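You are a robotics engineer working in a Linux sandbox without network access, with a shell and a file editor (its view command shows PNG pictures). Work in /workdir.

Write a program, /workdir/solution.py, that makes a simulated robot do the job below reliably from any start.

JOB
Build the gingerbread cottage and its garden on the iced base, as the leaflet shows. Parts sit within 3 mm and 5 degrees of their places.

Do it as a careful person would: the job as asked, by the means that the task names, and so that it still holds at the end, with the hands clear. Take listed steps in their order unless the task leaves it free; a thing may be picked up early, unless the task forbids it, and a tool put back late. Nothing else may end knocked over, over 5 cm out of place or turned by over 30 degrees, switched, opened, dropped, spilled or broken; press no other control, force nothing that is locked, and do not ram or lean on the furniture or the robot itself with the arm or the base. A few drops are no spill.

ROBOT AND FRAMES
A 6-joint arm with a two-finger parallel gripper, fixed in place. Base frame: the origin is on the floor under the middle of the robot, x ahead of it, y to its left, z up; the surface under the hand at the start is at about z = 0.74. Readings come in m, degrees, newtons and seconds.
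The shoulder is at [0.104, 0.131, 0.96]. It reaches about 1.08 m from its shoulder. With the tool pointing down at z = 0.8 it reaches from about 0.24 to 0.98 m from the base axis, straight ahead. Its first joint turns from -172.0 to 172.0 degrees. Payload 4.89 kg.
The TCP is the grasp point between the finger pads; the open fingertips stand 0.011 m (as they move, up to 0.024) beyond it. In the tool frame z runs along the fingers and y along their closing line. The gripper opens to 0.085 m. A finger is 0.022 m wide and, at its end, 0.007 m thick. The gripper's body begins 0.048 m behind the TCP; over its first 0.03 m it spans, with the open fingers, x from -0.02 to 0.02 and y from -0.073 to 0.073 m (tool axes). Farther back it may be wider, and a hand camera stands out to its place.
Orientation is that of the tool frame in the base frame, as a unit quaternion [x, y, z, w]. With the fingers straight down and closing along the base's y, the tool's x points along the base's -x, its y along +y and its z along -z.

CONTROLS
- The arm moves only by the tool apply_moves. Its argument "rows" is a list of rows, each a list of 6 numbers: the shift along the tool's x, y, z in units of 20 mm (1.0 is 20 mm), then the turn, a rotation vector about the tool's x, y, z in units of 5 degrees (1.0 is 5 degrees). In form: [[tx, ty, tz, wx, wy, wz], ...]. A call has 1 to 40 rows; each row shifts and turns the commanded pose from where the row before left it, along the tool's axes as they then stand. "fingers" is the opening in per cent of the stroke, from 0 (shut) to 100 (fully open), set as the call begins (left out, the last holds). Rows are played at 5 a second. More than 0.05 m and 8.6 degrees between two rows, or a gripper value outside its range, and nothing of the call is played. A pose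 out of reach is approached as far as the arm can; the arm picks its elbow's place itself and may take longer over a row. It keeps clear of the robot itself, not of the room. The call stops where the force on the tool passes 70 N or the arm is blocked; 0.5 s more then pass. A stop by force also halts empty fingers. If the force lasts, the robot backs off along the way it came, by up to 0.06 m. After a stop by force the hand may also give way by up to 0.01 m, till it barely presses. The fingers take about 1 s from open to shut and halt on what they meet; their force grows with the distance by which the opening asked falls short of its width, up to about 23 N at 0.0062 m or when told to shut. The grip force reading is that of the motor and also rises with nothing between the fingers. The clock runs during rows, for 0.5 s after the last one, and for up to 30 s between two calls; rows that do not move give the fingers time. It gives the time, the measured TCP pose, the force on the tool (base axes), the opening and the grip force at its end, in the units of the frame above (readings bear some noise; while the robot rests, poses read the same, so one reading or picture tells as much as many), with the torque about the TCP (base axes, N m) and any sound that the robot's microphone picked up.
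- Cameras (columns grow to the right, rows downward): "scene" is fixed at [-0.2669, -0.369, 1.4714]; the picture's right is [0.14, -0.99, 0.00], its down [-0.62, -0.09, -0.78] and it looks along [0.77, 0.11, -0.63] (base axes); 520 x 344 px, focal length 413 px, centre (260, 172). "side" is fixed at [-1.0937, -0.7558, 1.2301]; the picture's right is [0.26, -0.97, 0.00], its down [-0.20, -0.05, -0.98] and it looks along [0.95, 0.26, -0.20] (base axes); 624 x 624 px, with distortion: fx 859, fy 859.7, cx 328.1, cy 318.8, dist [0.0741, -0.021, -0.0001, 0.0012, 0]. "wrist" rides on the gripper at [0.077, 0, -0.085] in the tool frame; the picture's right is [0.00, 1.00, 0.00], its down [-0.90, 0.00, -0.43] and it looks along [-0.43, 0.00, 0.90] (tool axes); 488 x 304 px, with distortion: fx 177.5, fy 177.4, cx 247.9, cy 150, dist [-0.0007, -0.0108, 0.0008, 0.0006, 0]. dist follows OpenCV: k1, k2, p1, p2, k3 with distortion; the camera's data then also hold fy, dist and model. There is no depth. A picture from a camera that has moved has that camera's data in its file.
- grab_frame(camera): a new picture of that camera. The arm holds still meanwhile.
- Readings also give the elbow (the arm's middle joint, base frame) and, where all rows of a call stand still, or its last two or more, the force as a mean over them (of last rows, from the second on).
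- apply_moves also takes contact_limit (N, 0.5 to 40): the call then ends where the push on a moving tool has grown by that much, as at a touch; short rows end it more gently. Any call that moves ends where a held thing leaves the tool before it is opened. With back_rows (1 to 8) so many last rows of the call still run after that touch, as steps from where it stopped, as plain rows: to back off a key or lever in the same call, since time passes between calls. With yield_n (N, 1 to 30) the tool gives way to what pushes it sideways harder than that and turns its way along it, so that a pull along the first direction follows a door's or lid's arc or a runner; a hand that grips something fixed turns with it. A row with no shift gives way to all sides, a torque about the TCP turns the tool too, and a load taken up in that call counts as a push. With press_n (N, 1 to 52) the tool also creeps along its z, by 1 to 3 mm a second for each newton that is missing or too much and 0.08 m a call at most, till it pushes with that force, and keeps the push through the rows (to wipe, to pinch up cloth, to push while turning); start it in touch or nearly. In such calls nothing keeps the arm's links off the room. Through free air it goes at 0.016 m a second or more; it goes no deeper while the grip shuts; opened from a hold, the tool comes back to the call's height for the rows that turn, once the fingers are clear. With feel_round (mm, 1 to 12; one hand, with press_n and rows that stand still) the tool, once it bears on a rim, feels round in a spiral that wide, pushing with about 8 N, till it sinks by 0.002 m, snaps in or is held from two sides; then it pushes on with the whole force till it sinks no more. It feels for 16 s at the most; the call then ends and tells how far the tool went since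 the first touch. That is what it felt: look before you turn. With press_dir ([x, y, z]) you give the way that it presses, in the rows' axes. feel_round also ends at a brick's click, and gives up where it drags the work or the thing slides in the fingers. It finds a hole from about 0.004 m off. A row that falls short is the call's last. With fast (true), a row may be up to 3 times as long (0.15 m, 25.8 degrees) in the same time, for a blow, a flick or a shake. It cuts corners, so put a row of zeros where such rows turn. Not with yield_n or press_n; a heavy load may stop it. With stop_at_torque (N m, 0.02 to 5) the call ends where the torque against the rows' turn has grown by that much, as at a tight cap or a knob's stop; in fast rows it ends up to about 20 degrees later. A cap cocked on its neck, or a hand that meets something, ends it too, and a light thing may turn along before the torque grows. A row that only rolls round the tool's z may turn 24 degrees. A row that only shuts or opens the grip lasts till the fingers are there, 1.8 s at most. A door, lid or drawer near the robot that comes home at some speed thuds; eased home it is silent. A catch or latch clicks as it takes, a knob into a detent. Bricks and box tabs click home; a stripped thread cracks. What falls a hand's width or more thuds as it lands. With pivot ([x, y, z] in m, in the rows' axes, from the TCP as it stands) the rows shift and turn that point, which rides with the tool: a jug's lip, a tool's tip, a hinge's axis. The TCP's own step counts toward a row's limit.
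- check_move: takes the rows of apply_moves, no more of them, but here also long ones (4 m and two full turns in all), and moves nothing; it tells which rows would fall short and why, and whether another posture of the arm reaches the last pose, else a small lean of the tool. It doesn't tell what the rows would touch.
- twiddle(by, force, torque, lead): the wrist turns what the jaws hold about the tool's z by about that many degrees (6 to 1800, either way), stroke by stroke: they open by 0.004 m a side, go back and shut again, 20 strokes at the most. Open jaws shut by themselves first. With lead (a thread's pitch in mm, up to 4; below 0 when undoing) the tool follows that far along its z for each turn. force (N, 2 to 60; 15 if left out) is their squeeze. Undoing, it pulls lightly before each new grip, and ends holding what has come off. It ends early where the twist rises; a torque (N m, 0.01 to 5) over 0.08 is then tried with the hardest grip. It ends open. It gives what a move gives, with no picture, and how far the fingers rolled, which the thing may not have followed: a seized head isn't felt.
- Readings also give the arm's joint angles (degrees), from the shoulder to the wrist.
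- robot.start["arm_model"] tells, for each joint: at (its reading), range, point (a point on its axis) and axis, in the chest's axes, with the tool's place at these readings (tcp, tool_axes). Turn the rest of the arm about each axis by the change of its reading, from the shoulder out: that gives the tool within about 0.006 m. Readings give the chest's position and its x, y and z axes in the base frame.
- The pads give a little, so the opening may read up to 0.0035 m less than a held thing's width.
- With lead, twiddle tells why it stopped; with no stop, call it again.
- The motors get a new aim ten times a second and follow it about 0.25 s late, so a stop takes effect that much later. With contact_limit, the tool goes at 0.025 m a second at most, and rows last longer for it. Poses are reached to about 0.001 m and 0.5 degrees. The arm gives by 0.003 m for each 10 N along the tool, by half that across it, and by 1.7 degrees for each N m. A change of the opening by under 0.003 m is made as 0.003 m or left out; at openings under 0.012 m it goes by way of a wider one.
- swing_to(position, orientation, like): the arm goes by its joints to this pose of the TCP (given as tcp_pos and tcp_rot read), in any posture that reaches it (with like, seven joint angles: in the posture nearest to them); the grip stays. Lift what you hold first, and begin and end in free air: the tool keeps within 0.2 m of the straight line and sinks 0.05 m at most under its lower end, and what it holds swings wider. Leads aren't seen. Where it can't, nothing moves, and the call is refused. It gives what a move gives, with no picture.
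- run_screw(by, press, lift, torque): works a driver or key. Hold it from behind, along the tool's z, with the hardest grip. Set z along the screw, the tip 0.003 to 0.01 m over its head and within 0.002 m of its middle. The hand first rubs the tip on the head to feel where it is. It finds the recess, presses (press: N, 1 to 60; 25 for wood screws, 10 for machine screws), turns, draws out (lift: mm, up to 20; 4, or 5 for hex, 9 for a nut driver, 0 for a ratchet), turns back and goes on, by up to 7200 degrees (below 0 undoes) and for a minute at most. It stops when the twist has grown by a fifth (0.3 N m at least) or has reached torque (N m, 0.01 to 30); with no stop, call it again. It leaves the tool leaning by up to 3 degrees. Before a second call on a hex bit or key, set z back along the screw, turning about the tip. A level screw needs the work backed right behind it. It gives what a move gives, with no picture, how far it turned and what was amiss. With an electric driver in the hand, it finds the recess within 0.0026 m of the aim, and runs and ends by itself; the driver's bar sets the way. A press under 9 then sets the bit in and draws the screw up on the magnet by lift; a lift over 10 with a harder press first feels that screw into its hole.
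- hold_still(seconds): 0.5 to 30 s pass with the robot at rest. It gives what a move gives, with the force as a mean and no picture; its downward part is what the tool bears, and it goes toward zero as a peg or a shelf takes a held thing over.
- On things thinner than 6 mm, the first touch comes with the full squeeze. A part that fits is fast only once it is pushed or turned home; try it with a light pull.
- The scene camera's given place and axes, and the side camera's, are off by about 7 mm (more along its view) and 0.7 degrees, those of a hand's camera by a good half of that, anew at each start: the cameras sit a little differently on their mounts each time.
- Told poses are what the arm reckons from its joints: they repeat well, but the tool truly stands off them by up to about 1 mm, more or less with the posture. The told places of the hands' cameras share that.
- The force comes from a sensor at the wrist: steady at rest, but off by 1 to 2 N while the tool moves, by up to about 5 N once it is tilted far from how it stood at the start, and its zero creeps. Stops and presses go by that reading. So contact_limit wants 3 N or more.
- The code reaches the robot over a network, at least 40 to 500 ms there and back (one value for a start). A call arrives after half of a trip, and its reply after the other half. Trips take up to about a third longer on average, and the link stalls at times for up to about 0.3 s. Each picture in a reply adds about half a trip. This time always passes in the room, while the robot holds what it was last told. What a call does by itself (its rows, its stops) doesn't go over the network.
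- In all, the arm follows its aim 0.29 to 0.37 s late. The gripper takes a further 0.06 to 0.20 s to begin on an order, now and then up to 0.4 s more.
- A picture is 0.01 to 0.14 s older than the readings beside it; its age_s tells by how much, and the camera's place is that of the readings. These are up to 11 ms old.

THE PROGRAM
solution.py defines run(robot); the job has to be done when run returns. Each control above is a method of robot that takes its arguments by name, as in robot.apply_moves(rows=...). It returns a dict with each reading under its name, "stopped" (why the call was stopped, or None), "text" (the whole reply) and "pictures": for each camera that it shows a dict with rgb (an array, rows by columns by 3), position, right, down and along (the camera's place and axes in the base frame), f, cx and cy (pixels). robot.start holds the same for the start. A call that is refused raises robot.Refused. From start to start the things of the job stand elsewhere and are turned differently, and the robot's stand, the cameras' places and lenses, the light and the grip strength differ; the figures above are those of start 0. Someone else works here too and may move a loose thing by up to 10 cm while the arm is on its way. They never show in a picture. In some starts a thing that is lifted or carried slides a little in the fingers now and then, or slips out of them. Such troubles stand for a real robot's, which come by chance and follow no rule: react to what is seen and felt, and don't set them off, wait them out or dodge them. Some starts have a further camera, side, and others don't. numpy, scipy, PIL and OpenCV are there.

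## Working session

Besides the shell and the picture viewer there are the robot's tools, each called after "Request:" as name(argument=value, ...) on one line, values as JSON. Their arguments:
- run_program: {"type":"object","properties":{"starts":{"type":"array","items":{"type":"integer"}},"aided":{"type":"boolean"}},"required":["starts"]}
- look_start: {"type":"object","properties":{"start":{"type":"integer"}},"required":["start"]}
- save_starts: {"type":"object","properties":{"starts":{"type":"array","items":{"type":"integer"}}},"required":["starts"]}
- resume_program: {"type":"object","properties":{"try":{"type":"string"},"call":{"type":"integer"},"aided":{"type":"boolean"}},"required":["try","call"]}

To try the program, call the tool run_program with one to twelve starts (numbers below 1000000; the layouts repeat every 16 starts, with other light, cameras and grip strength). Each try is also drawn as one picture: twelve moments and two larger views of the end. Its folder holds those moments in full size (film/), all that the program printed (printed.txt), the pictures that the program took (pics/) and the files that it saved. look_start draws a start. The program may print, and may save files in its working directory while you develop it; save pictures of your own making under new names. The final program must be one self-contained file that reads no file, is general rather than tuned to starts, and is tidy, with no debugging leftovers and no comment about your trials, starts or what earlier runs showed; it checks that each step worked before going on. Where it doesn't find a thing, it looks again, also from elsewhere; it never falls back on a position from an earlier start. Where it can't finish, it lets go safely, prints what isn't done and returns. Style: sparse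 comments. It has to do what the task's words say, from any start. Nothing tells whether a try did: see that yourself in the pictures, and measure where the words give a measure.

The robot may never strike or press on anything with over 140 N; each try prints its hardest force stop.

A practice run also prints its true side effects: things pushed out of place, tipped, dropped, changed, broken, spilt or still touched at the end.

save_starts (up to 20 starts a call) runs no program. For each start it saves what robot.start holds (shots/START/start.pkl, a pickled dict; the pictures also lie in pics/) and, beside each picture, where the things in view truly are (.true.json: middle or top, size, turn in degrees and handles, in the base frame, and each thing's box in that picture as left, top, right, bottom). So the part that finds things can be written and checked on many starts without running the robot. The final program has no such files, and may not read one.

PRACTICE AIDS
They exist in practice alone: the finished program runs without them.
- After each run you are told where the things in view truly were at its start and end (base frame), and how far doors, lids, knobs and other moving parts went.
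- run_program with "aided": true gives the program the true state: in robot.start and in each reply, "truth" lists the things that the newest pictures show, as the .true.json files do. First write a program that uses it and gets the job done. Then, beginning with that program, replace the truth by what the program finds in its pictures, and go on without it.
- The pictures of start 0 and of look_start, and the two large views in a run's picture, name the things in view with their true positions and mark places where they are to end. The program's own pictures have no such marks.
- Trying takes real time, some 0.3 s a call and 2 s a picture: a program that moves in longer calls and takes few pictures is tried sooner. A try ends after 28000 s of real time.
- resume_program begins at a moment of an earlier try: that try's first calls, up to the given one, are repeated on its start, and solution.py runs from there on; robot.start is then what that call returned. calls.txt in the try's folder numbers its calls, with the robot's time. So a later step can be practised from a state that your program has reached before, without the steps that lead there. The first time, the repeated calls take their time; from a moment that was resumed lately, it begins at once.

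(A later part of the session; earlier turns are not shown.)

```bash
cd /workdir && cut -c1-190 runs/009*/printed.txt | head -150
```

```text
  landed off 0.83 mm 0.18 deg
  fit#0 BASE_TOP views [3] share 1.00 moved [-1.07, -1.11, -2.61] [0.0, 0.0, 0.42] at [493.07, -280.66, 747.39] [-0.0, -0.0, -134.58]
  landed off 0.49 mm 0.34 deg
  fit#1 BASE_TOP views [4] share 1.00 moved [-0.56, -0.19, 0.1] [0.04, -0.03, -0.02] at [0.44, -1.19, 0.1] [0.04, -0.03, -0.02]
  fit#2 BASE_TOP views [5] share 0.99 moved [-0.49, -0.23, 0.64] [0.09, -0.15, -0.07] at [0.51, -0.23, 0.64] [0.09, -0.15, -0.07]
  landed off 0.60 mm 0.32 deg
  fit#3 BASE_TOP views [6] share 0.98 moved [-0.17, 0.49, 0.02] [0.01, -0.06, -0.05] at [-0.17, -2.51, 0.02] [0.01, -0.06, -0.05]
  landed off 0.74 mm 0.23 deg
  fit#4 BASE_TOP views [7] share 0.96 moved [-0.25, 0.13, 0.4] [-0.08, 0.01, -0.06] at [-0.25, -2.87, 0.4] [-0.08, 0.01, -0.06]
  landed off 0.65 mm 0.14 deg
  fit#5 BASE_TOP views [8] share 1.00 moved [-0.44, -0.29, 0.04] [0.16, -0.03, -0.02] at [-1.44, -0.29, 0.04] [0.16, -0.03, -0.02]
  landed off 0.26 mm 0.37 deg
  fit#6 BASE_TOP views [9] share 1.00 moved [0.39, -0.31, -0.04] [0.03, -0.07, -0.01] at [-0.61, -0.31, -0.04] [0.03, -0.07, -0.01]
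  mount [1.13, 0.19, -1.92] [0.03, -0.03, 0.3] board [492.5, -279.3, 749.36] [-0.0, -0.0, -134.89]
== fetch_biscuit ['left wall'] t=27 cpu 6
  fit#7 WALL views [10] share 0.71 moved [-0.55, 0.1, -0.01] [0.24, -0.02, 0.19] at [-300.55, -99.9, -0.01] [-0.46, -0.01, 0.19]
  fit#8 WALL views [10, 11] share 0.74 moved [-0.01, 0.46, 0.1] [0.5, -0.01, -0.01] at [-300.56, -99.44, 0.09] [0.04, -0.02, 0.18]
  landed off 0.62 mm 0.24 deg
  feel left 0.00 [ 0.01 -0.22 -0.54]  [-0.3  0.2 -0.4] w 23.1
  landed off 0.69 mm 0.24 deg
  shut -> 6.9 [-0.26 -0.09 -0.21] 22.1
  landed off 0.28 mm 0.27 deg
== seat_biscuit ['left wall'] t=43 cpu 6
  landed off 0.35 mm 0.31 deg
  fit#9 WALL views [14] share 0.77 moved [0.0, -0.26, 0.0] [0.29, 0.0, -0.1] at [-72.31, 5.16, 25.7] [0.18, 0.03, -89.9]
  fit#10 BASE_TOP views [14] share 1.00 moved [-0.01, 0.13, 0.19] [0.0, 0.0, 0.0] at [-0.01, 0.13, 0.19] [0.0, 0.0, 0.0]
  feel left 0.00 [0.4  0.26 0.37]  [-0.6  0.4 -0.4] w 6.9
  landed off 0.80 mm 0.24 deg
  feel left 2.53 [ 0.05  0.48 -2.52] stop [-0.4 -0.5  0.7] w 6.9
  landed off 0.88 mm 0.39 deg
  landed off 0.69 mm 0.32 deg
  fit#11 WALL views [16] share 0.77 moved [0.0, -0.27, -0.9] [0.51, 0.06, 0.32] at [-73.12, 5.32, 7.31] [0.37, 0.06, -89.58]
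== fetch_biscuit ['right wall'] t=64 cpu 7
  landed off 0.78 mm 0.35 deg
  fit#12 WALL views [17] share 0.57 moved [-0.3, -0.07, -0.03] [0.11, -0.0, 0.05] at [-299.3, -30.07, -0.03] [-0.59, -0.0, 0.05]
  landed off 0.32 mm 0.33 deg
  fit#13 WALL views [17, 18] share 0.77 moved [-0.48, -0.47, 0.27] [-0.22, -0.03, -0.18] at [-299.77, -30.54, 0.24] [-0.81, -0.03, -0.13]
  landed off 0.60 mm 0.18 deg
  feel left 0.00 [ 0.5  -0.61 -0.3 ]  [-0.1  0.2  0.1] w 21.9
  shut -> 6.9 [-0.57 -0.17 -0.26] 22.5
  landed off 0.52 mm 0.18 deg
== seat_biscuit ['right wall'] t=78 cpu 7
  landed off 0.87 mm 0.08 deg
  fit#14 WALL views [21] share 0.62 moved [0.0, -0.33, 0.0] [-0.12, 0.0, -0.31] at [12.3, 4.54, 26.2] [-0.07, 0.16, -90.26]
  fit#15 BASE_TOP views [21] share 0.99 moved [-0.18, 0.18, 0.11] [0.0, 0.0, -0.01] at [-0.18, 0.18, 0.11] [0.0, 0.0, -0.01]
  landed off 0.81 mm 0.36 deg
  landed off 0.67 mm 0.36 deg
  landed off 0.67 mm 0.36 deg
  feel left 0.00 [-0.15  0.21 -0.26]  [-0.4  0.3 -0.3] w 6.9
  feel left 2.49 [ 0.35 -0.29 -2.49] stop [-0.3  0.5  0.7] w 6.9
  fit#16 WALL views [23] share 0.73 moved [-0.75, 0.06, -0.77] [0.61, -0.12, -0.26] at [12.08, 5.82, 7.33] [0.49, -0.34, -90.26]
== fetch_biscuit ['window gable'] t=102 cpu 8
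  landed off 0.86 mm 0.24 deg
  fit#17 GABLE views [24] share 0.71 moved [0.01, -0.07, -0.13] [-0.18, 0.01, 0.18] at [-299.99, 109.93, -0.13] [-0.18, 0.01, 0.18]
  landed off 0.58 mm 0.18 deg
  fit#18 GABLE views [24, 25] share 0.75 moved [-0.12, 0.5, -0.17] [0.21, 0.02, -0.19] at [-300.11, 110.43, -0.31] [0.03, 0.03, -0.01]
  landed off 0.73 mm 0.14 deg
  feel left 0.00 [ 0.04 -0.37  0.35]  [-0.8 -0.7 -0.4] w 21.9
  landed off 0.65 mm 0.14 deg
  shut -> 6.3 [-0.74 -0.59 -0.28] 22.6
  landed off 0.66 mm 0.14 deg
== seat_biscuit ['window gable'] t=119 cpu 8
  landed off 0.99 mm 0.16 deg
  fit#19 GABLE views [28] share 0.72 moved [0.0, 0.28, 0.0] [-0.36, 0.0, 0.2] at [-29.45, 46.28, 81.9] [-0.21, 0.06, 0.2]
  fit#20 BASE_TOP views [28] share 0.00 moved [0.0, 0.0, 0.0] [0.0, 0.0, 0.0] at [0.0, 0.0, 0.0] [0.0, 0.0, 0.0]
  landed off 0.66 mm 0.30 deg
  landed off 0.51 mm 0.51 deg
  landed off 0.60 mm 0.16 deg
  feel left 2.30 [-0.05 -0.68 -2.3 ] stop [-0.2 -0.1  0.2] w 6.3
  landed off 0.84 mm 0.16 deg
  landed off 0.56 mm 0.44 deg
  fit#21 GABLE views [30] share 0.69 moved [-0.59, -0.59, -0.58] [-0.76, -0.22, 0.49] at [-30.6, 45.08, 17.22] [-0.76, -0.24, 0.33]
== fetch_biscuit ['door gable'] t=142 cpu 9
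  landed off 0.90 mm 0.17 deg
  fit#22 GABLE views [31] share 0.71 moved [-0.21, 0.01, -0.06] [-0.15, -0.0, 0.11] at [-300.21, 40.01, -0.06] [-0.15, -0.0, 0.11]
  fit#23 GABLE views [31, 32] share 0.76 moved [-0.02, 0.2, -0.33] [-0.07, 0.02, -0.11] at [-300.23, 40.21, -0.39] [-0.22, 0.02, -0.0]
  feel left 0.00 [-0.03 -0.1   0.18]  [-0.4  0.1  0.6] w 21.9
  landed off 0.73 mm 0.22 deg
  shut -> 6.3 [-0.63  0.13  0.71] 23.0
  landed off 0.36 mm 0.32 deg
== seat_biscuit ['door gable'] t=158 cpu 9
  landed off 0.52 mm 0.36 deg
  fit#24 GABLE views [35] share 0.62 moved [-0.0, 0.34, 0.0] [-0.37, 0.0, 0.37] at [-29.07, -34.23, 82.0] [-0.1, -0.24, 0.37]
  fit#25 BASE_TOP views [35] share 0.96 moved [-0.01, 0.37, -0.09] [0.0, 0.0, -0.05] at [-0.01, 0.37, -0.09] [0.0, 0.0, -0.05]
  landed off 0.68 mm 0.25 deg
  landed off 0.81 mm 0.25 deg
  landed off 0.52 mm 0.29 deg
  landed off 0.43 mm 0.29 deg
  feel left 2.59 [-0.8  -0.06 -2.59] stop [-0.1  0.2  1.2] w 6.3
  landed off 0.60 mm 0.31 deg
  fit#26 GABLE views [37] share 0.73 moved [-0.12, 1.37, -0.8] [0.03, -0.28, -0.15] at [-31.06, -33.58, 17.2] [-0.19, -0.22, -0.25]
== fetch_roof ['left roof'] t=181 cpu 9
  landed off 0.91 mm 0.11 deg
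  fit#27 ROOF views [38] share 0.92 moved [0.17, -1.38, 0.41] [-0.09, 0.36, -2.16] at [239.74, 10.2, 0.41] [-0.36, 0.2, 90.73]
  fit#28 ROOF views [38] share 1.00 moved [-0.96, -0.36, 2.44] [-0.82, -0.84, -1.16] at [239.99, -90.99, 2.44] [0.02, -1.31, 89.73]
  landed off 0.88 mm 0.41 deg
  fit#29 ROOF views [39] share 0.99 moved [0.6, 0.47, -1.3] [0.27, 0.91, 0.25] at [239.54, -90.38, 1.15] [-0.48, -0.37, 89.97]
  feel left 0.00 [-0.28  0.49  0.1 ]  [-1.   0.4  0.5] w 38.7
  shut -> 18.0 [-1.03  0.22  0.76] 22.3
  landed off 0.46 mm 0.15 deg
== lay_roof ['left roof'] t=194 cpu 10
  landed off 0.52 mm 0.21 deg
  fit#30 ROOF views [42] share 0.69 moved [0.53, -1.39, -0.24] [-0.33, -0.6, -0.27] at [-74.53, 6.63, 125.86] [-67.79, -0.67, 166.39]
  fit#31 BASE_TOP views [42] share 0.95 moved [-0.11, -0.12, 0.1] [0.0, 0.0, 0.02] at [-0.11, -0.12, 0.1] [0.0, 0.0, 0.02]
  landed off 0.61 mm 0.21 deg
  feel left 3.14 [ 0.32 -0.78 -3.14] stop [0.  1.9 1.8] w 18.0
  landed off 0.47 mm 0.14 deg
  fit#32 ROOF views [43] share 0.75 moved [0.38, 0.8, -0.14] [0.29, 0.65, -0.33] at [-57.47, 4.83, 107.31] [-69.89, 0.27, 165.34]
== fetch_roof ['right roof'] t=211 cpu 10
  landed off 0.97 mm 0.19 deg
  fit#33 ROOF views [44] share 0.99 moved [-0.55, -2.12, 1.13] [-0.04, 0.43, -0.94] at [240.04, 10.36, 1.13] [-0.37, 0.3, 89.94]
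  fit#34 ROOF views [45] share 1.00 moved [-0.38, 0.15, -0.24] [0.02, 0.18, 0.14] at [239.9, 9.98, 0.89] [-0.5, 0.46, 90.08]
  landed off 0.86 mm 0.25 deg
  feel left 0.00 [-0.53 -0.13  0.05]  [-0.4  0.2  0.4] w 38.7
  shut -> 18.0 [-0.4   0.18  0.38] 23.1
  landed off 0.48 mm 0.43 deg
== lay_roof ['right roof'] t=225 cpu 11
  landed off 0.82 mm 0.16 deg
  fit#35 ROOF views [48] share 0.34 moved [0.79, 0.28, 0.16] [0.11, 0.22, 0.11] at [15.63, 5.77, 125.55] [0.29, 45.17, 0.13]
  fit#36 BASE_TOP views [48] share 0.00 moved [0.0, 0.0, 0.0] [0.0, 0.0, 0.0] at [0.0, 0.0, 0.0] [0.0, 0.0, 0.0]
  landed off 0.48 mm 0.24 deg
  feel left 5.81 [-0.37  0.4  -5.81] stop [-0.5 -0.9 -2. ] w 18.0
  landed off 0.35 mm 0.27 deg
  fit#37 ROOF views [49] share 0.91 moved [-0.53, -0.14, -0.98] [0.18, -0.64, 0.01] at [-1.48, 5.18, 108.65] [0.0, 44.34, -0.08]
== fetch_stick ['candy stick'] t=242 cpu 11
  landed off 0.81 mm 0.17 deg
  fit#38 STICK views [50] share 0.83 moved [-0.33, 0.5, -0.17] [0.07, -0.0, -0.02] at [355.67, -40.5, 19.83] [0.07, -0.0, -0.02]
  landed off 0.62 mm 0.14 deg
  fit#39 STICK views [50, 51] share 0.79 moved [-0.56, 0.09, 0.92] [-0.36, 0.0, -0.25] at [355.12, -40.41, 20.75] [-0.29, 0.0, -0.27]
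  landed off 0.39 mm 0.32 deg
  feel left 0.00 [ 0.55 -0.06 -0.59]  [-0.5  0.2 -0.2] w 32.7
  shut -> 12.0 [-0.31  0.11  0.25] 22.6
  landed off 0.37 mm 0.26 deg
== lay_stick ['candy stick'] t=256 cpu 11
solution.py:173: RuntimeWarning: divide by zero encountered in scalar divide
  sine = min(radius / np.linalg.norm(out), 1)
  landed off 0.77 mm 0.48 deg
  fit#40 STICK views [54] share 0.82 moved [-0.69, 0.32, 0.02] [0.17, -0.0, 0.09] at [-30.98, 5.87, 161.97] [-0.23, -0.04, -0.18]
  fit#41 BASE_TOP views [54] share 0.99 moved [0.11, 0.18, 0.02] [0.0, 0.0, -0.05] at [0.11, 0.18, 0.02] [0.0, 0.0, -0.05]
  landed off 0.82 mm 0.18 deg
  feel left 1.06 [-0.32 -0.3  -1.06] stop [-0.9  0.1  0.6] w 12.0
  landed off 0.69 mm 0.36 deg
  landed off 0.24 mm 0.29 deg
  fit#42 STICK views [55] share 0.87 moved [-1.14, -0.22, 0.48] [-0.12, 0.0, 0.63] at [-30.73, 5.27, 142.55] [-0.24, 0.0, 0.45]
== fetch_biscuit ['notched tree'] t=270 cpu 12
  landed off 1.21 mm 0.13 deg
  fit#43 NOTCHED_TREE views [56] share 0.61 moved [-0.28, -0.45, -0.1] [-0.46, -0.0, -0.16] at [225.72, 104.55, -0.11] [0.24, -0.0, -0.16]
  landed off 0.69 mm 0.21 deg
  fit#44 NOTCHED_TREE views [56, 57] share 0.61 moved [-0.14, -0.52, -0.08] [-0.71, -0.02, -0.2] at [225.58, 104.03, -0.19] [-0.47, -0.02, -0.36]
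  feel left 0.00 [-0.29 -0.29 -0.23]  [-0.9 -0.2  0.1] w 23.7
```

View /workdir/runs/009_start7/film.png

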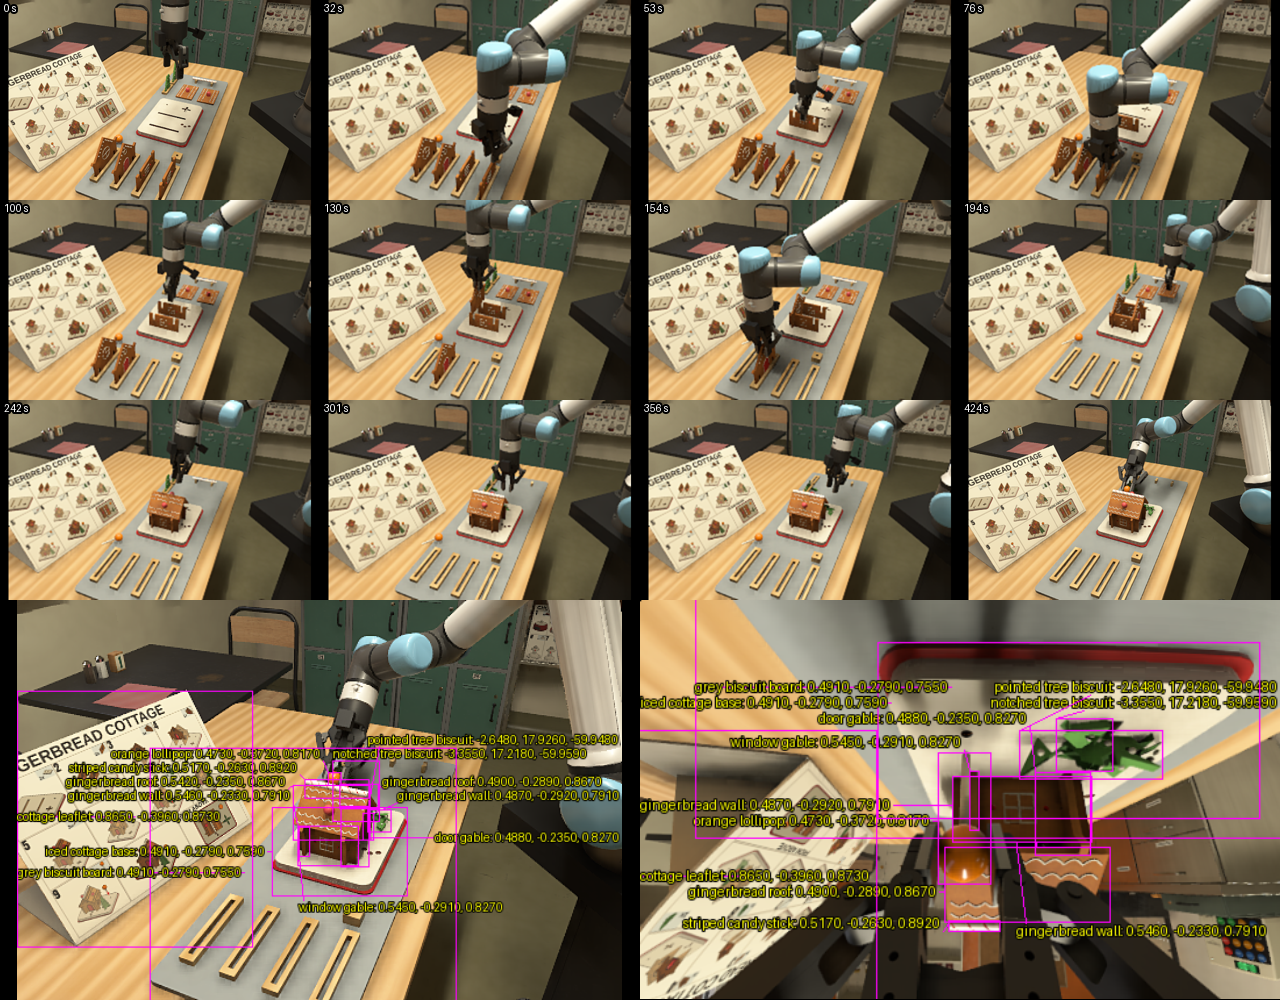

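```bash
cd /workdir && cut -c1-190 runs/009*/printed.txt | sed -n 150,205p | grep -v "landed off"; python3 - <<'E'
import pickle,glob,numpy as np
L=pickle.load(open(glob.glob('/workdir/runs/009*/log.pkl')[0],'rb'))
for c in L['calls']:
    if 355<c['clock']<390: print(c['clock'],c['tcp_pos'],c['joint angles'],c['elbow'],c.get('sound'))
import sys; sys.path.insert(0,'/workdir')
s=pickle.load(open('/workdir/shots/7/start.pkl','rb'))
for k,v in s['arm_model'].items(): print(k,v)
E
python3 tmp/fits.py 9 v67 v68 v69 v70 v71 v72 v73 v74 v75
```

```text
  feel left 0.00 [-0.29 -0.29 -0.23]  [-0.9 -0.2  0.1] w 23.7
  !! t=283.2 ['heard: crash']
  shut -> 8.4 [-0.9   0.3   0.12] 22.8
== seat_biscuit ['notched tree'] t=285 cpu 12
  fit#45 NOTCHED_TREE views [60] share 0.48 moved [0.0, -0.22, 0.0] [0.16, 0.0, -0.07] at [77.74, -34.56, 26.3] [0.16, -0.0, -0.07]
  fit#46 BASE_TOP views [60] share 1.00 moved [-0.23, -0.18, 0.01] [0.0, 0.0, -0.01] at [-0.23, -0.18, 0.01] [0.0, 0.0, -0.01]
  feel left 0.00 [ 0.1  -0.06  0.33]  [-0.2  0.  -0.2] w 8.4
  feel left 0.00 [ 0.26  0.28 -0.19]  [-1.1 -0.1  0. ] w 8.4
  fit#47 NOTCHED_TREE views [62] share 0.21 moved [0.39, -0.32, -0.11] [0.33, 0.81, 0.68] at [78.46, -35.45, 5.59] [0.59, 0.76, 0.61]
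== fetch_biscuit ['pointed tree'] t=304 cpu 12
  fit#48 POINTED_TREE views [63] share 0.64 moved [-0.91, -0.25, -0.12] [-0.24, 0.03, -0.03] at [325.09, 104.76, -0.12] [0.46, 0.03, -0.03]
  fit#49 POINTED_TREE views [63, 64] share 0.71 moved [-0.05, -0.01, -0.09] [-0.04, -0.0, 0.0] at [325.04, 104.75, -0.21] [0.42, 0.02, -0.03]
  feel left 0.00 [-0.24  0.36  0.35]  [-1.1  0.9  0.2] w 24.0
  shut -> 6.9 [-0.78  0.32  0.37] 22.5
== seat_biscuit ['pointed tree'] t=319 cpu 13
  fit#50 POINTED_TREE views [67] share 0.56 moved [0.0, -0.43, 0.0] [0.35, -0.0, -0.16] at [77.31, -36.04, 97.6] [0.1, -0.44, -90.21]
  fit#51 BASE_TOP views [67] share 0.00 moved [0.0, 0.0, 0.0] [0.0, 0.0, 0.0] at [0.0, 0.0, 0.0] [0.0, 0.0, 0.0]
  !! t=333.4 ['heard: crash']
  feel left 18.90 [ -0.17   0.09 -18.9 ] stop [-0.6  0.1 -0.3] w 8.1
  fit#52 POINTED_TREE views [68] share 0.54 moved [0.0, 0.05, -0.0] [-0.02, -0.0, 0.02] at [77.77, -34.71, 98.8] [0.05, 0.15, -89.84]
  fit#53 BASE_TOP views [68] share 0.81 moved [-0.49, 0.35, -0.03] [0.0, 0.0, 0.04] at [-0.49, 0.35, -0.03] [0.0, 0.0, 0.04]
  feel left 0.00 [-0.37  0.06 -0.94]  [-0.2  0.   0. ] w 8.1
  fit#54 POINTED_TREE views [70] share 0.33 moved [0.63, -0.59, 0.49] [-0.07, -1.37, 0.37] at [76.76, -34.63, 6.89] [-1.08, -0.87, -89.46]
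== fetch_lollipop ['lollipop'] t=354 cpu 13
== find_lollipop ['lollipop'] t=356 cpu 13
  fit#55 BALL views [72, 73] share 0.76 moved [-0.22, -0.19, 0.56] [0.0, 0.0, 0.0] at [-179.74, 136.38, 14.06] [0.0, 0.0, 134.89]
  fit#56 LOLLIPOP views [72, 73] share 0.65 moved [0.1, -0.11, -0.05] [0.32, 0.06, 0.0] at [-179.84, 136.33, 13.94] [35.71, 67.83, -47.2]
  fit#57 LOLLIPOP views [74] share 0.77 moved [0.26, -0.32, 0.45] [0.47, -0.01, -0.0] at [-179.81, 135.73, 13.81] [36.1, 67.65, -47.5]
  !! t=376.8 ['the forearm leant on something, up to 7 N']
  feel left 0.00 [-0.22 -0.18  0.07]  [-1.2  0.5  1.1] w 42.9
  shut -> 27.9 [-1.13  0.55  1.06] 22.8
== plant_lollipop ['lollipop'] t=381 cpu 14
  fit#58 LOLLIPOP views [77] share 0.43 moved [-0.01, -0.16, 0.03] [-0.38, 0.02, 0.0] at [82.41, 51.36, 93.6] [-0.27, 0.59, -179.95]
  fit#59 BASE_TOP views [77] share 0.00 moved [0.0, 0.0, 0.0] [0.0, 0.0, 0.0] at [0.0, 0.0, 0.0] [0.0, 0.0, 0.0]
356.0 [0.3888, -0.3099, 0.8795] [-65.3, 2.9, 0.0, 131.2, 138.0, 81.6, -64.9] [0.075, -0.0169, 1.384] None
359.8 [0.648, -0.1227, 0.9426] [-26.6, 25.2, 0.0, 86.2, 96.5, 85.3, 17.7] [0.225, -0.075, 1.344] None
362.5 [0.7185, -0.2551, 0.829] [-32.6, 39.3, 0.0, 84.3, 122.7, 88.7, 57.5] [0.291, -0.139, 1.2888] None
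366.2 [0.7211, -0.2493, 0.8292] [-31.4, 39.7, 0.0, 83.4, 121.7, 90.6, -31.5] [0.295, -0.1349, 1.2868] None
373.8 [0.6856, -0.2427, 0.8155] [-38.0, 34.7, 0.0, 114.8, 178.7, 75.7, 155.9] [0.2549, -0.1431, 1.3091] None
375.1 [0.6975, -0.2443, 0.7957] [-37.3, 38.1, 0.0, 112.8, 180.2, 76.0, 156.5] [0.2728, -0.154, 1.294] None
376.8 [0.7089, -0.2463, 0.7774] [-36.8, 41.3, 0.0, 110.7, 181.4, 76.3, 157.0] [0.289, -0.162, 1.279] None
378.4 [0.7089, -0.2463, 0.7776] [-36.8, 41.2, 0.0, 110.5, 180.9, 76.4, 157.0] [0.2888, -0.1622, 1.2799] None
380.7 [0.7089, -0.2463, 0.8174] [-36.8, 36.3, 0.0, 110.6, 176.0, 76.4, 156.9] [0.266, -0.145, 1.3031] None
at [-35.35, 2.49, 0.0, 103.76, 106.25, 90.0, -35.35]
range [[-170.0, 170.0], [-95.0, 112.0], [0.0, 0.0], [2.0, 164.0], [-66.0, 273.0], [-170.0, 170.0], [-175.0, 175.0]]
point [[0.06, 0.0, 0.0], [0.1398, 0.1126, 0.0], [0.1398, 0.1126, 0.0], [0.0791, -0.005, 0.4246], [0.3861, -0.2227, 0.3149], [0.4596, -0.1191, 0.3149], [0.5411, -0.177, 0.2149]]
axis [[0.0, 0.0, 1.0], [0.5785, 0.8157, 0.0], [0.0, 0.0, 0.0], [0.5785, 0.8157, 0.0], [-0.5785, -0.8157, 0.0], [-0.8157, 0.5785, 0.0001], [-0.0001, 0.0, -1.0]]
slides [False, False, False, False, False, False, False]
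tcp [0.5411, -0.177, 0.0728]
tool_axes [[-1.0, 0.0, 0.0001], [0.0, 1.0, 0.0], [-0.0001, 0.0, -1.0]]
```

View /workdir/tmp/a.png

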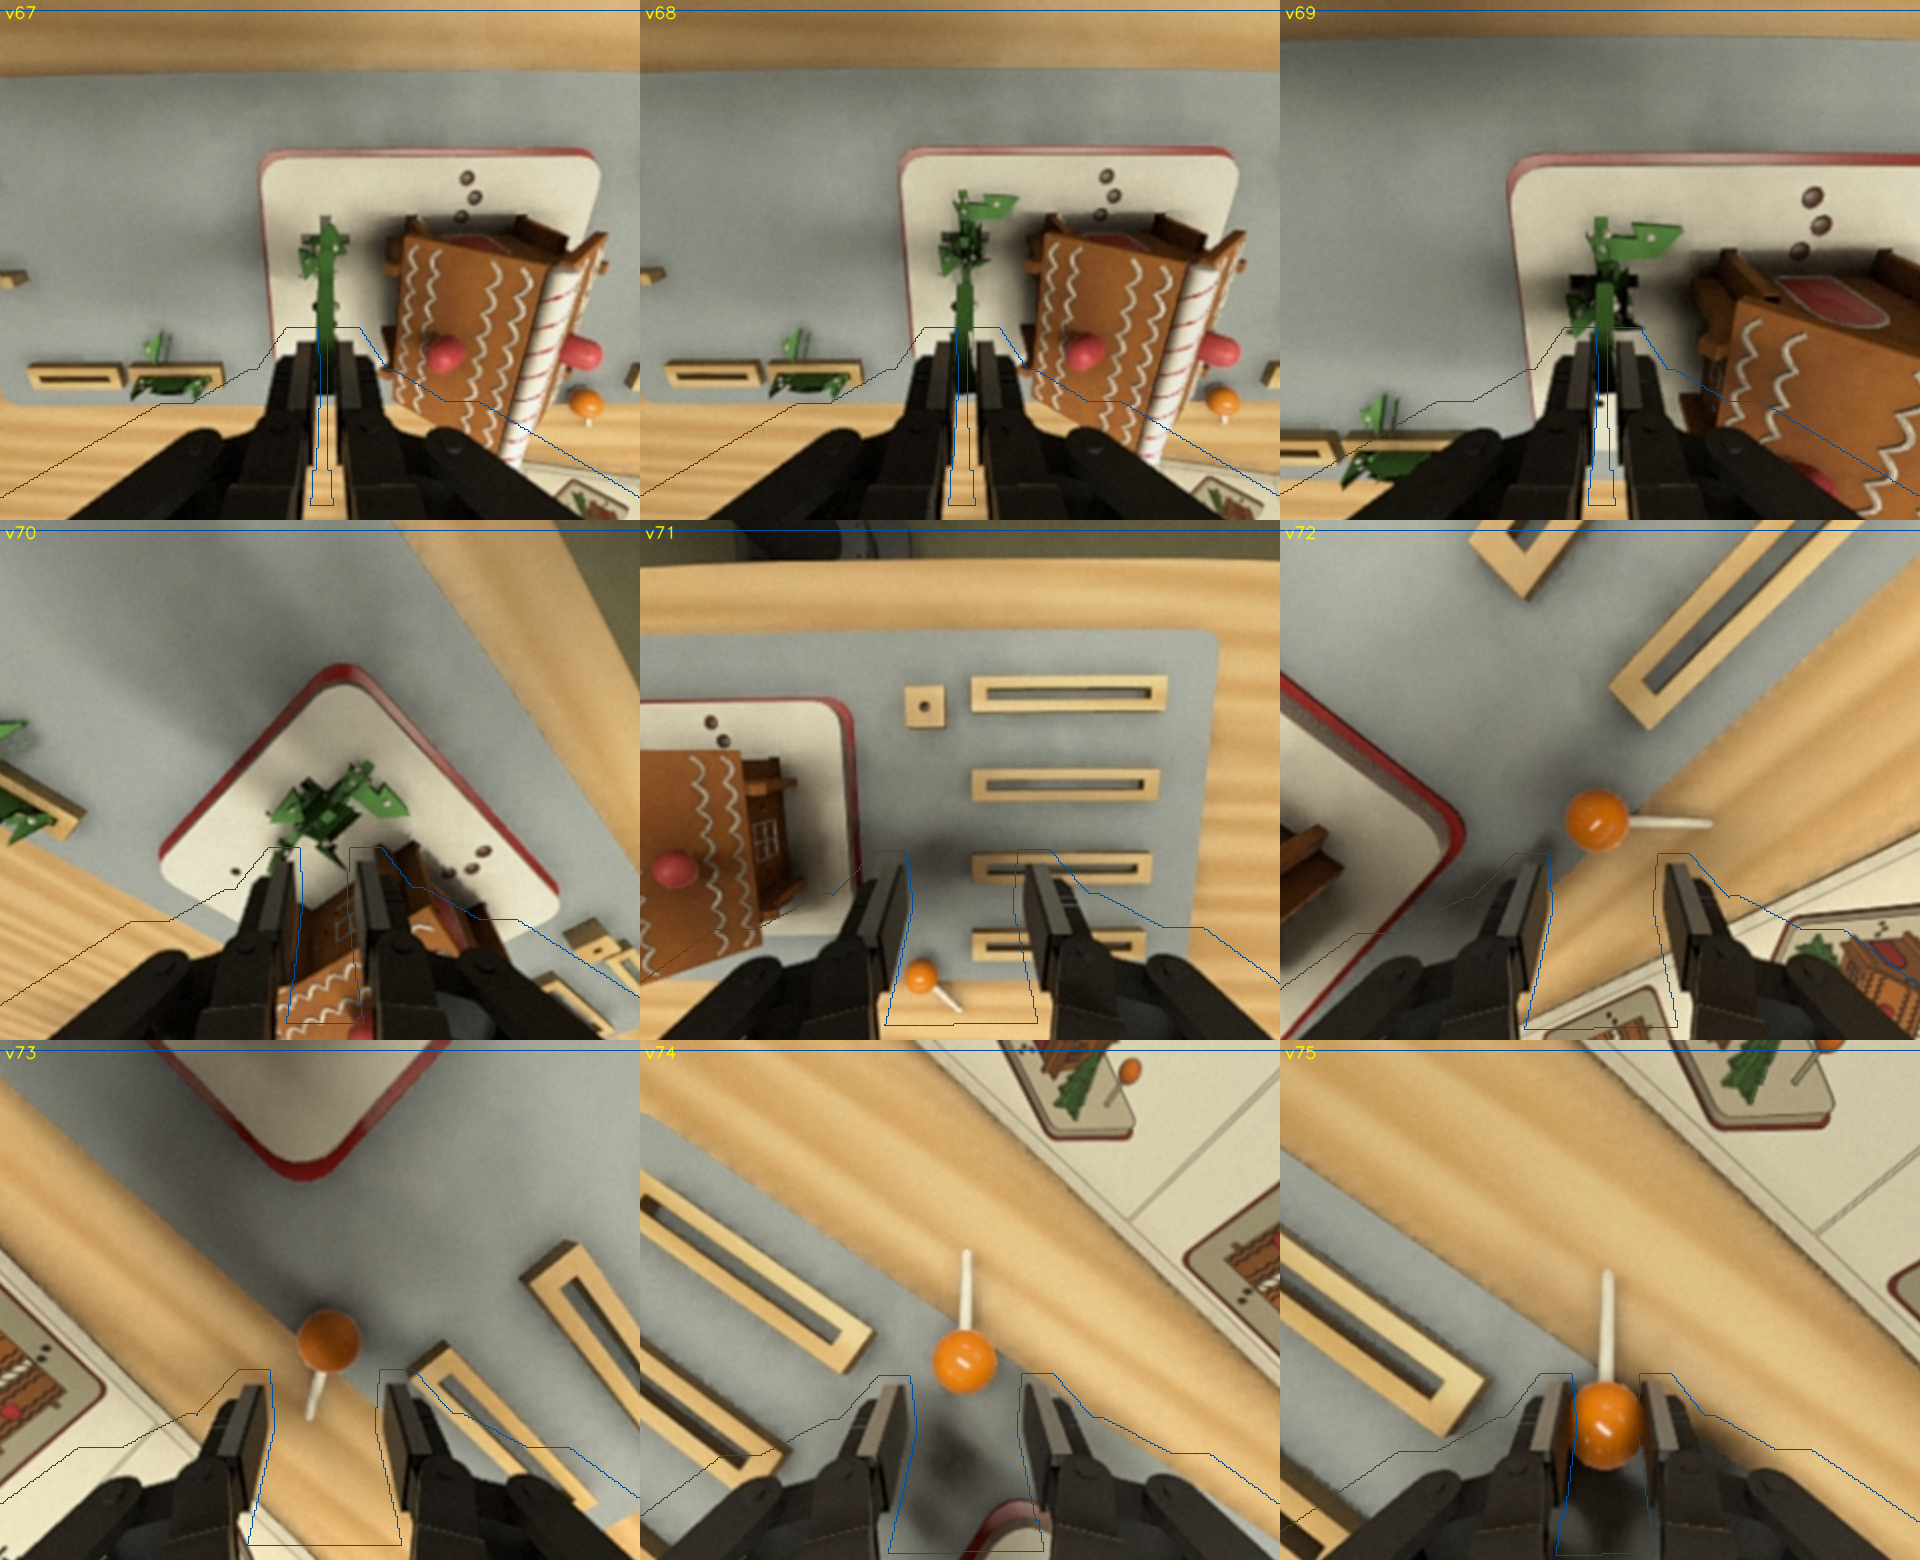

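```bash
cd /workdir && python3 - <<'E'
import pickle,glob,numpy as np
L=pickle.load(open(glob.glob('/workdir/runs/009*/log.pkl')[0],'rb'))
for c in L['calls']:
    if 278<c['clock']<286 or 326<c['clock']<335: print(c['clock'],c['tcp_pos'],c['wrist_force'],c['torque'],c['gripper_width'],c['gripper_force'],c['stopped'])
print([c['text'] for c in L['calls'] if abs(c['clock']-283.2)<.2][0])
print(L['calls'][-1].keys())
E
grep -n "" runs/009*/calls.txt | sed -n 172,182p | cut -c1-250; S=4 python3 tmp/fits.py 9 44 v58; cp tmp/a.png tmp/b.png; python3 -c "
import cv2;a=cv2.imread('/workdir/tmp/a.png');print(a.shape)
cv2.imwrite('/workdir/tmp/a.png',np.hstack([a[150:850,i*1280+340:i*1280+940] for i in range(3)])) if (np:=__import__('numpy')) else 0"
```

```text
278.1 [0.4077, -0.5129, 0.8591] [-0.5, -0.1, 0.7] [0.0, -0.07, 0.02] 0.0237 0.0 None
280.5 [0.4078, -0.5129, 0.8214] [-0.9, -0.2, 0.1] [0.04, -0.12, 0.02] 0.0237 0.0 None
281.6 [0.4078, -0.5129, 0.8215] [-0.7, 0.2, 0.3] [-0.03, -0.09, 0.02] 0.0237 0.1 None
283.2 [0.4078, -0.513, 0.8214] [-0.8, 0.2, -0.2] [-0.03, -0.12, 0.02] 0.0084 22.8 None
285.2 [0.4079, -0.5131, 0.8478] [-0.3, 0.4, -0.4] [-0.07, -0.04, 0.0] 0.0084 23.3 None
327.6 [0.4125, -0.3111, 0.9493] [-0.3, 0.1, 0.3] [-0.03, -0.05, 0.03] 0.0069 23.4 None
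333.4 [0.4125, -0.311, 0.881] [-0.6, 0.1, -0.3] [-0.04, -0.07, 0.0] 0.0081 22.6 stopped in row 26: the force on the tool changed by as much as was asked; the commanded pose now lies on the row's line, as far along as the tool got
clock: 283.2
tcp_pos: [0.4078, -0.513, 0.8214]
tcp_rot: [-0.385, 0.923, 0.003, 0.002]
wrist_force: [-0.8, 0.2, -0.2]
mean force: [-0.9, 0.3, 0.12]
torque: [-0.03, -0.12, 0.02]
gripper_width: 0.0084
gripper_force: 22.8
joint angles: [-68.4, 30.4, 0.0, 101.6, 131.7, 89.8, -113.7]
elbow: [0.1458, -0.1968, 1.3271]
joints allow a turn about the tool's z of: [280.0, -60.0]
chest position: [-0.0, 0.0, 0.9601]
chest axes: [[1.0, 0.0, 0.0], [0.0, 1.0, 0.0], [0.0, 0.0, 1.0]]
heard: crash
dict_keys(['stopped', 'text', 'clock', 'tcp_pos', 'tcp_rot', 'wrist_force', 'torque', 'gripper_width', 'gripper_force', 'joint angles', 'elbow', "joints allow a turn about the tool's z of", 'chest position', 'chest axes'])
172:172 274.2 s grab_frame
173:173 276.7 s apply_moves
174:174 276.8 s grab_frame
175:175 278.1 s apply_moves
176:176 280.5 s apply_moves
177:177 281.6 s apply_moves
178:178 283.2 s apply_moves
179:179 283.2 s grab_frame
180:180 285.2 s apply_moves
181:181 285.3 s grab_frame
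182:182 289.0 s apply_moves
(1040, 3840, 3)
```

View /workdir/tmp/a.png

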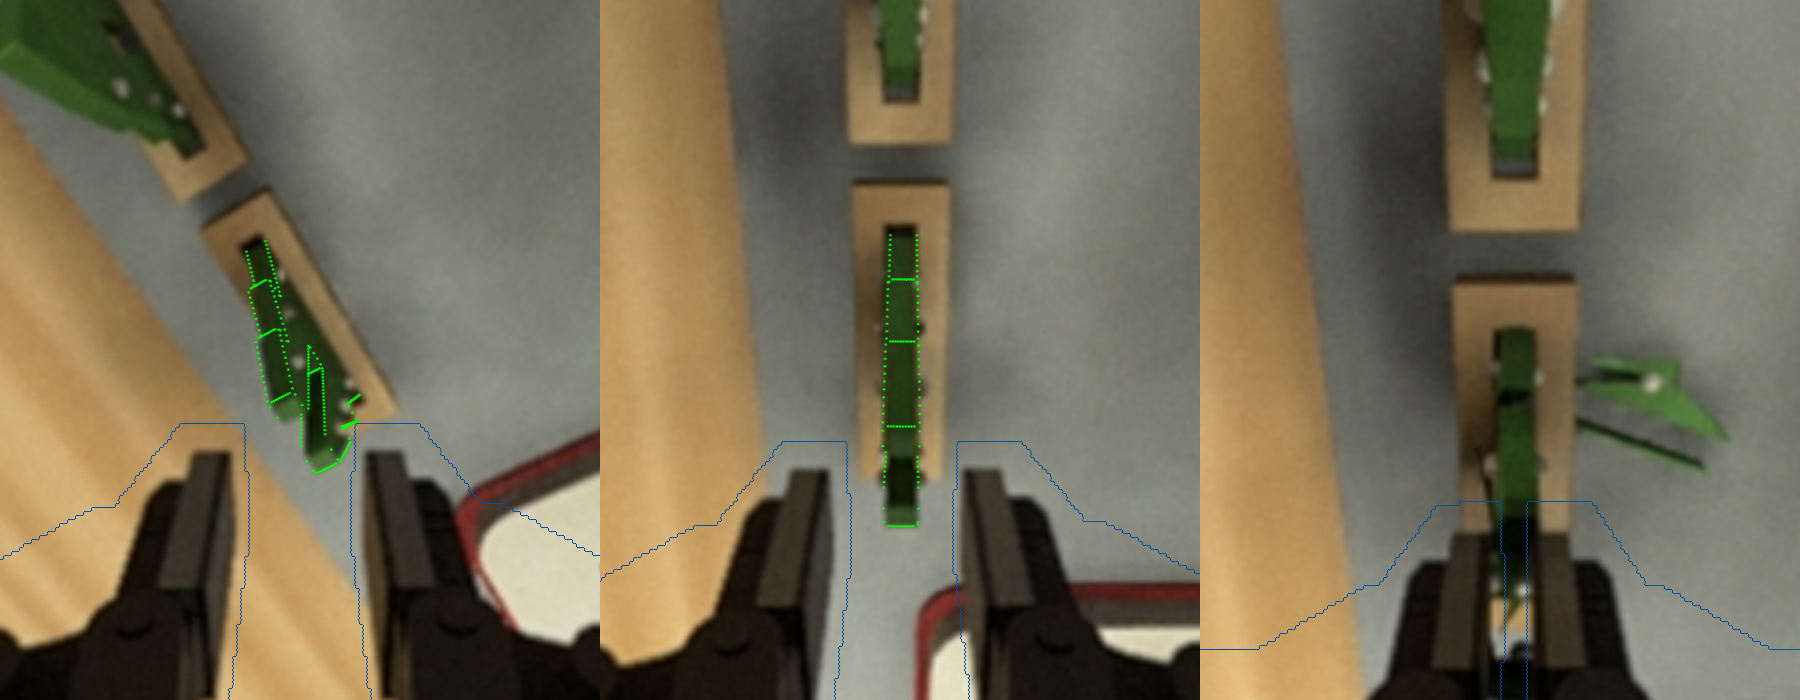

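```bash
cd /workdir && cat > solution.py <<'E'
def run(robot):
    S=[0.0]*6
    def go(tag,rows,**k):
        r=robot.apply_moves(rows=rows,**k)
        print(tag,r['clock'],r['tcp_pos'],r.get('mean force') or r['wrist_force'],r['torque'],r['gripper_width'],r['gripper_force'],[l for l in r['text'].split('\n') if 'heard' in l or 'stopp' in l])
    print(robot.start.keys())
    for f in (14,7,14,6,14,5,14,4,14,3,14,2,14,1,14,0,27,0):
        go(f,[S]*4,fingers=f)
E
```

```text
(no output)
```

Request:
resume_program(try="009_start7", call=177)

```text
start 7: the program ran to its end; ended at 315 s after 18 calls; force stops 0; side effects: cottage tree broken; picture: runs/010_start7/film.png
truly, at the start (base frame, m): gingerbread wall middle [0.633, 0.003, 0.783], turned -135.0 degrees; gingerbread wall middle [0.682, -0.046, 0.783], turned -135.0 degrees; door gable middle [0.732, -0.096, 0.809], turned -135.0 degrees; window gable middle [0.781, -0.145, 0.809], turned -135.0 degrees; gingerbread roof middle [0.258, -0.385, 0.763], turned -45.0 degrees; gingerbread roof middle [0.329, -0.456, 0.763], turned -45.0 degrees; striped candy stick middle [0.212, -0.502, 0.77], turned -135.0 degrees; notched tree biscuit middle [0.406, -0.513, 0.791], turned -135.0 degrees; pointed tree biscuit middle [0.336, -0.583, 0.802], turned -135.0 degrees; orange lollipop middle [0.739, -0.249, 0.756], turned -112.0 degrees; iced cottage base middle [0.491, -0.279, 0.759], turned -135.0 degrees; grey biscuit board middle [0.491, -0.279, 0.755], turned -135.0 degrees; cottage leaflet middle [0.865, -0.396, 0.873], turned -147.0 degrees
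truly, at the end (base frame, m): gingerbread wall middle [0.546, -0.233, 0.791], turned 135.0 degrees; gingerbread wall middle [0.487, -0.292, 0.791], turned 135.0 degrees; door gable middle [0.488, -0.234, 0.827], turned -135.0 degrees; window gable middle [0.545, -0.291, 0.827], turned -135.0 degrees; gingerbread roof middle [0.542, -0.235, 0.867], turned 45.0 degrees; gingerbread roof middle [0.49, -0.289, 0.867], turned -135.0 degrees; striped candy stick middle [0.516, -0.261, 0.892], turned -135.0 degrees; notched tree biscuit middle [-3.355, 17.218, -59.959], turned -135.0 degrees; pointed tree biscuit middle [0.336, -0.583, 0.802], turned -135.0 degrees; orange lollipop middle [0.738, -0.252, 0.756], turned -114.0 degrees; iced cottage base middle [0.491, -0.279, 0.759], turned -135.0 degrees; grey biscuit board middle [0.491, -0.279, 0.755], turned -135.0 degrees
dict_keys(['stopped', 'text', 'clock', 'tcp_pos', 'tcp_rot', 'wrist_force', 'torque', 'gripper_width', 'gripper_force', 'joint angles', 'elbow', "joints allow a turn about the tool's z of", 'chest position', 'chest axes', 'pictures', 'arm_model'])
14 283.4 [0.4076, -0.5128, 0.8216] [-0.93, 0.3, 0.09] [-0.05, -0.18, 0.02] 0.0117 0.1 []
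7 285.1 [0.4076, -0.5128, 0.8217] [-1.01, 0.34, 0.06] [-0.06, -0.07, 0.02] 0.0069 2.7 []
14 286.9 [0.4076, -0.5128, 0.8217] [-1.0, 0.35, 0.06] [-0.04, -0.13, 0.02] 0.012 0.1 []
6 288.9 [0.4076, -0.5128, 0.8216] [-1.0, 0.33, 0.06] [-0.05, -0.14, 0.01] 0.0069 19.9 []
14 290.6 [0.4076, -0.5128, 0.8216] [-0.99, 0.33, 0.0] [-0.07, -0.15, 0.01] 0.0117 0.2 []
5 292.6 [0.4076, -0.5128, 0.8216] [-0.92, 0.31, 0.08] [-0.03, -0.15, 0.01] 0.0069 19.2 []
14 294.3 [0.4076, -0.5128, 0.8217] [-0.94, 0.35, 0.04] [-0.05, -0.12, 0.02] 0.0117 0.0 []
4 296.1 [0.4076, -0.5128, 0.8216] [-0.92, 0.38, 0.09] [-0.06, -0.17, 0.02] 0.0069 20.4 []
14 297.8 [0.4076, -0.5128, 0.8216] [-0.92, 0.42, 0.07] [-0.07, -0.12, 0.02] 0.0117 0.0 []
3 299.8 [0.4076, -0.5128, 0.8216] [-0.89, 0.43, 0.07] [-0.08, -0.12, 0.02] 0.0069 20.4 []
14 301.6 [0.4076, -0.5128, 0.8216] [-0.92, 0.43, 0.05] [-0.04, -0.13, 0.02] 0.0117 0.1 []
2 303.5 [0.4076, -0.5128, 0.8216] [-0.9, 0.43, 0.02] [-0.08, -0.14, 0.02] 0.0069 20.4 []
14 305.3 [0.4076, -0.5128, 0.8216] [-0.9, 0.43, 0.05] [-0.07, -0.13, 0.02] 0.0117 0.2 []
1 307.2 [0.4076, -0.5128, 0.8215] [-0.86, 0.42, -0.01] [-0.07, -0.12, 0.02] 0.0084 23.0 ['heard: crash']
14 309.0 [0.4076, -0.5128, 0.8215] [-0.87, 0.43, -0.15] [-0.07, -0.18, 0.02] 0.012 0.0 []
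0 310.9 [0.4076, -0.5128, 0.8215] [-0.85, 0.42, -0.07] [-0.08, -0.18, 0.02] 0.0 17.8 []
27 312.9 [0.4076, -0.5128, 0.8215] [-0.88, 0.47, -0.08] [-0.09, -0.15, 0.01] 0.0228 0.0 []
0 314.9 [0.4076, -0.5128, 0.8215] [-0.87, 0.41, -0.1] [-0.07, -0.1, 0.02] 0.0 18.3 []
```

```bash
cd /workdir && cat > solution.py <<'E'
def run(robot):
    S=[0.0]*6
    def go(tag,rows,**k):
        r=robot.apply_moves(rows=rows,**k)
        if tag: print(tag,r['clock'],r.get('mean force') or r['wrist_force'],r['gripper_width'],r['gripper_force'],[l for l in r['text'].split('\n') if 'heard' in l or 'stopp' in l])
    for f in (9,8.5,8.2,8,7.8,7.6,7.4,7.2,7,6.9,6.8,6.7,6.6,6.5,6.4,6.3,6.2,6.1,6):
        go(0,[S]*2,fingers=14)
        go(f,[S]*3,fingers=f)
        go('   ',[S]*5)
    for f in (7,6.7,6.4,6):
        go(0,[S]*2,fingers=27)
        go(f,[S]*3,fingers=f)
    go(0,[S]*2,fingers=14)
    for f in (7.5,7.2,7,6.8,6.6,6.4,6.2,6,5,4):
        go(('direct',f),[S]*3,fingers=f)
E
```

```text
(no output)
```

Request:
resume_program(try="009_start7", call=177)

```text
start 7: the program ran to its end; ended at 401 s after 76 calls; force stops 0; side effects: cottage tree is still touched; picture: runs/011_start7/film.png
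truly, at the start (base frame, m): gingerbread wall middle [0.633, 0.003, 0.783], turned -135.0 degrees; gingerbread wall middle [0.682, -0.046, 0.783], turned -135.0 degrees; door gable middle [0.732, -0.096, 0.809], turned -135.0 degrees; window gable middle [0.781, -0.145, 0.809], turned -135.0 degrees; gingerbread roof middle [0.258, -0.385, 0.763], turned -45.0 degrees; gingerbread roof middle [0.329, -0.456, 0.763], turned -45.0 degrees; striped candy stick middle [0.212, -0.502, 0.77], turned -135.0 degrees; notched tree biscuit middle [0.406, -0.513, 0.791], turned -135.0 degrees; pointed tree biscuit middle [0.336, -0.583, 0.802], turned -135.0 degrees; orange lollipop middle [0.739, -0.249, 0.756], turned -112.0 degrees; iced cottage base middle [0.491, -0.279, 0.759], turned -135.0 degrees; grey biscuit board middle [0.491, -0.279, 0.755], turned -135.0 degrees; cottage leaflet middle [0.865, -0.396, 0.873], turned -147.0 degrees
truly, at the end (base frame, m): gingerbread wall middle [0.546, -0.233, 0.791], turned 135.0 degrees; gingerbread wall middle [0.487, -0.292, 0.791], turned 135.0 degrees; door gable middle [0.488, -0.234, 0.827], turned -135.0 degrees; window gable middle [0.545, -0.291, 0.827], turned -135.0 degrees; gingerbread roof middle [0.542, -0.235, 0.867], turned 45.0 degrees; gingerbread roof middle [0.49, -0.289, 0.867], turned -135.0 degrees; striped candy stick middle [0.516, -0.261, 0.892], turned -135.0 degrees; notched tree biscuit middle [0.407, -0.513, 0.791], turned -135.0 degrees; pointed tree biscuit middle [0.336, -0.583, 0.802], turned -135.0 degrees; orange lollipop middle [0.738, -0.252, 0.756], turned -114.0 degrees; iced cottage base middle [0.491, -0.279, 0.759], turned -135.0 degrees; grey biscuit board middle [0.491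, -0.279, 0.755], turned -135.0 degrees
9 284.5 [-1.04, 0.34, 0.02] 0.0075 0.1 []
    286.3 [-1.0, 0.36, 0.04] 0.0075 0.1 []
8.5 289.2 [-1.01, 0.33, 0.02] 0.0072 0.2 []
    291.0 [-0.98, 0.34, 0.0] 0.0072 0.2 []
8.2 294.3 [-0.97, 0.36, 0.06] 0.0069 1.4 []
    296.0 [-0.94, 0.4, 0.1] 0.0069 1.5 []
8 299.1 [-0.92, 0.44, 0.08] 0.0069 1.6 []
    300.9 [-0.92, 0.43, 0.06] 0.0069 1.6 []
7.8 303.8 [-0.89, 0.45, -0.01] 0.0069 2.3 []
    305.6 [-0.91, 0.42, 0.02] 0.0069 1.9 []
7.6 308.5 [-0.88, 0.44, -0.05] 0.0069 2.3 []
    310.2 [-0.87, 0.44, -0.02] 0.0069 1.9 []
7.4 313.1 [-0.91, 0.48, -0.1] 0.0069 2.1 []
    314.9 [-0.89, 0.41, -0.12] 0.0069 1.9 []
7.2 317.8 [-0.84, 0.41, -0.13] 0.0069 2.4 []
    319.6 [-0.89, 0.42, -0.09] 0.0069 1.9 []
7 322.5 [-0.91, 0.44, -0.02] 0.0069 2.1 []
    324.2 [-0.94, 0.43, -0.01] 0.0069 2.0 []
6.9 327.1 [-0.94, 0.39, -0.03] 0.0069 19.7 []
    328.9 [-0.94, 0.43, -0.12] 0.0069 19.5 []
6.8 331.8 [-0.83, 0.38, -0.17] 0.0069 4.1 []
    333.6 [-0.81, 0.35, -0.11] 0.0069 3.9 []
6.7 336.9 [-0.78, 0.29, -0.1] 0.0069 20.1 []
    338.6 [-0.77, 0.28, -0.06] 0.0069 20.0 []
6.6 341.5 [-0.65, 0.18, -0.08] 0.0069 3.6 []
    343.3 [-0.65, 0.21, -0.11] 0.0069 3.5 []
6.5 346.2 [-0.73, 0.24, -0.12] 0.0069 20.3 []
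    348.0 [-0.76, 0.28, -0.13] 0.0069 20.4 []
6.4 351.1 [-0.73, 0.24, -0.13] 0.0069 3.9 []
    352.9 [-0.7, 0.21, -0.11] 0.0069 3.4 []
6.3 356.0 [-0.72, 0.19, -0.01] 0.0069 19.8 []
    357.8 [-0.73, 0.21, 0.02] 0.0069 19.7 []
6.2 360.7 [-0.8, 0.2, 0.01] 0.0069 4.0 []
    362.4 [-0.83, 0.2, -0.01] 0.0069 3.8 []
6.1 365.4 [-0.85, 0.15, 0.02] 0.0069 20.0 []
    367.1 [-0.89, 0.18, 0.07] 0.0069 19.6 []
6 370.0 [-0.85, 0.15, 0.06] 0.0069 20.0 []
    371.8 [-0.91, 0.18, 0.04] 0.0069 20.0 []
7 375.1 [-0.94, 0.09, 0.07] 0.0069 3.5 []
6.7 378.6 [-0.92, 0.09, 0.1] 0.0069 20.2 []
6.4 381.9 [-0.92, 0.12, 0.1] 0.0069 3.8 []
6 385.6 [-0.99, 0.1, 0.15] 0.0069 20.4 []
('direct', 7.5) 388.6 [-1.0, 0.1, 0.16] 0.0072 0.1 []
('direct', 7.2) 389.9 [-0.99, 0.08, 0.17] 0.0072 0.2 []
('direct', 7) 391.3 [-1.01, 0.07, 0.17] 0.0072 0.1 []
('direct', 6.8) 392.6 [-0.96, 0.11, 0.18] 0.0072 0.1 []
('direct', 6.6) 394.0 [-0.97, 0.06, 0.18] 0.0072 0.0 []
('direct', 6.4) 395.3 [-0.94, 0.06, 0.19] 0.0072 0.0 []
('direct', 6.2) 397.4 [-0.96, 0.05, 0.19] 0.0069 19.9 []
('direct', 6) 398.8 [-0.96, 0.08, 0.18] 0.0069 19.8 []
('direct', 5) 400.1 [-0.91, 0.11, 0.23] 0.0069 19.7 []
('direct', 4) 401.5 [-0.92, 0.08, 0.19] 0.0069 19.8 []
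```

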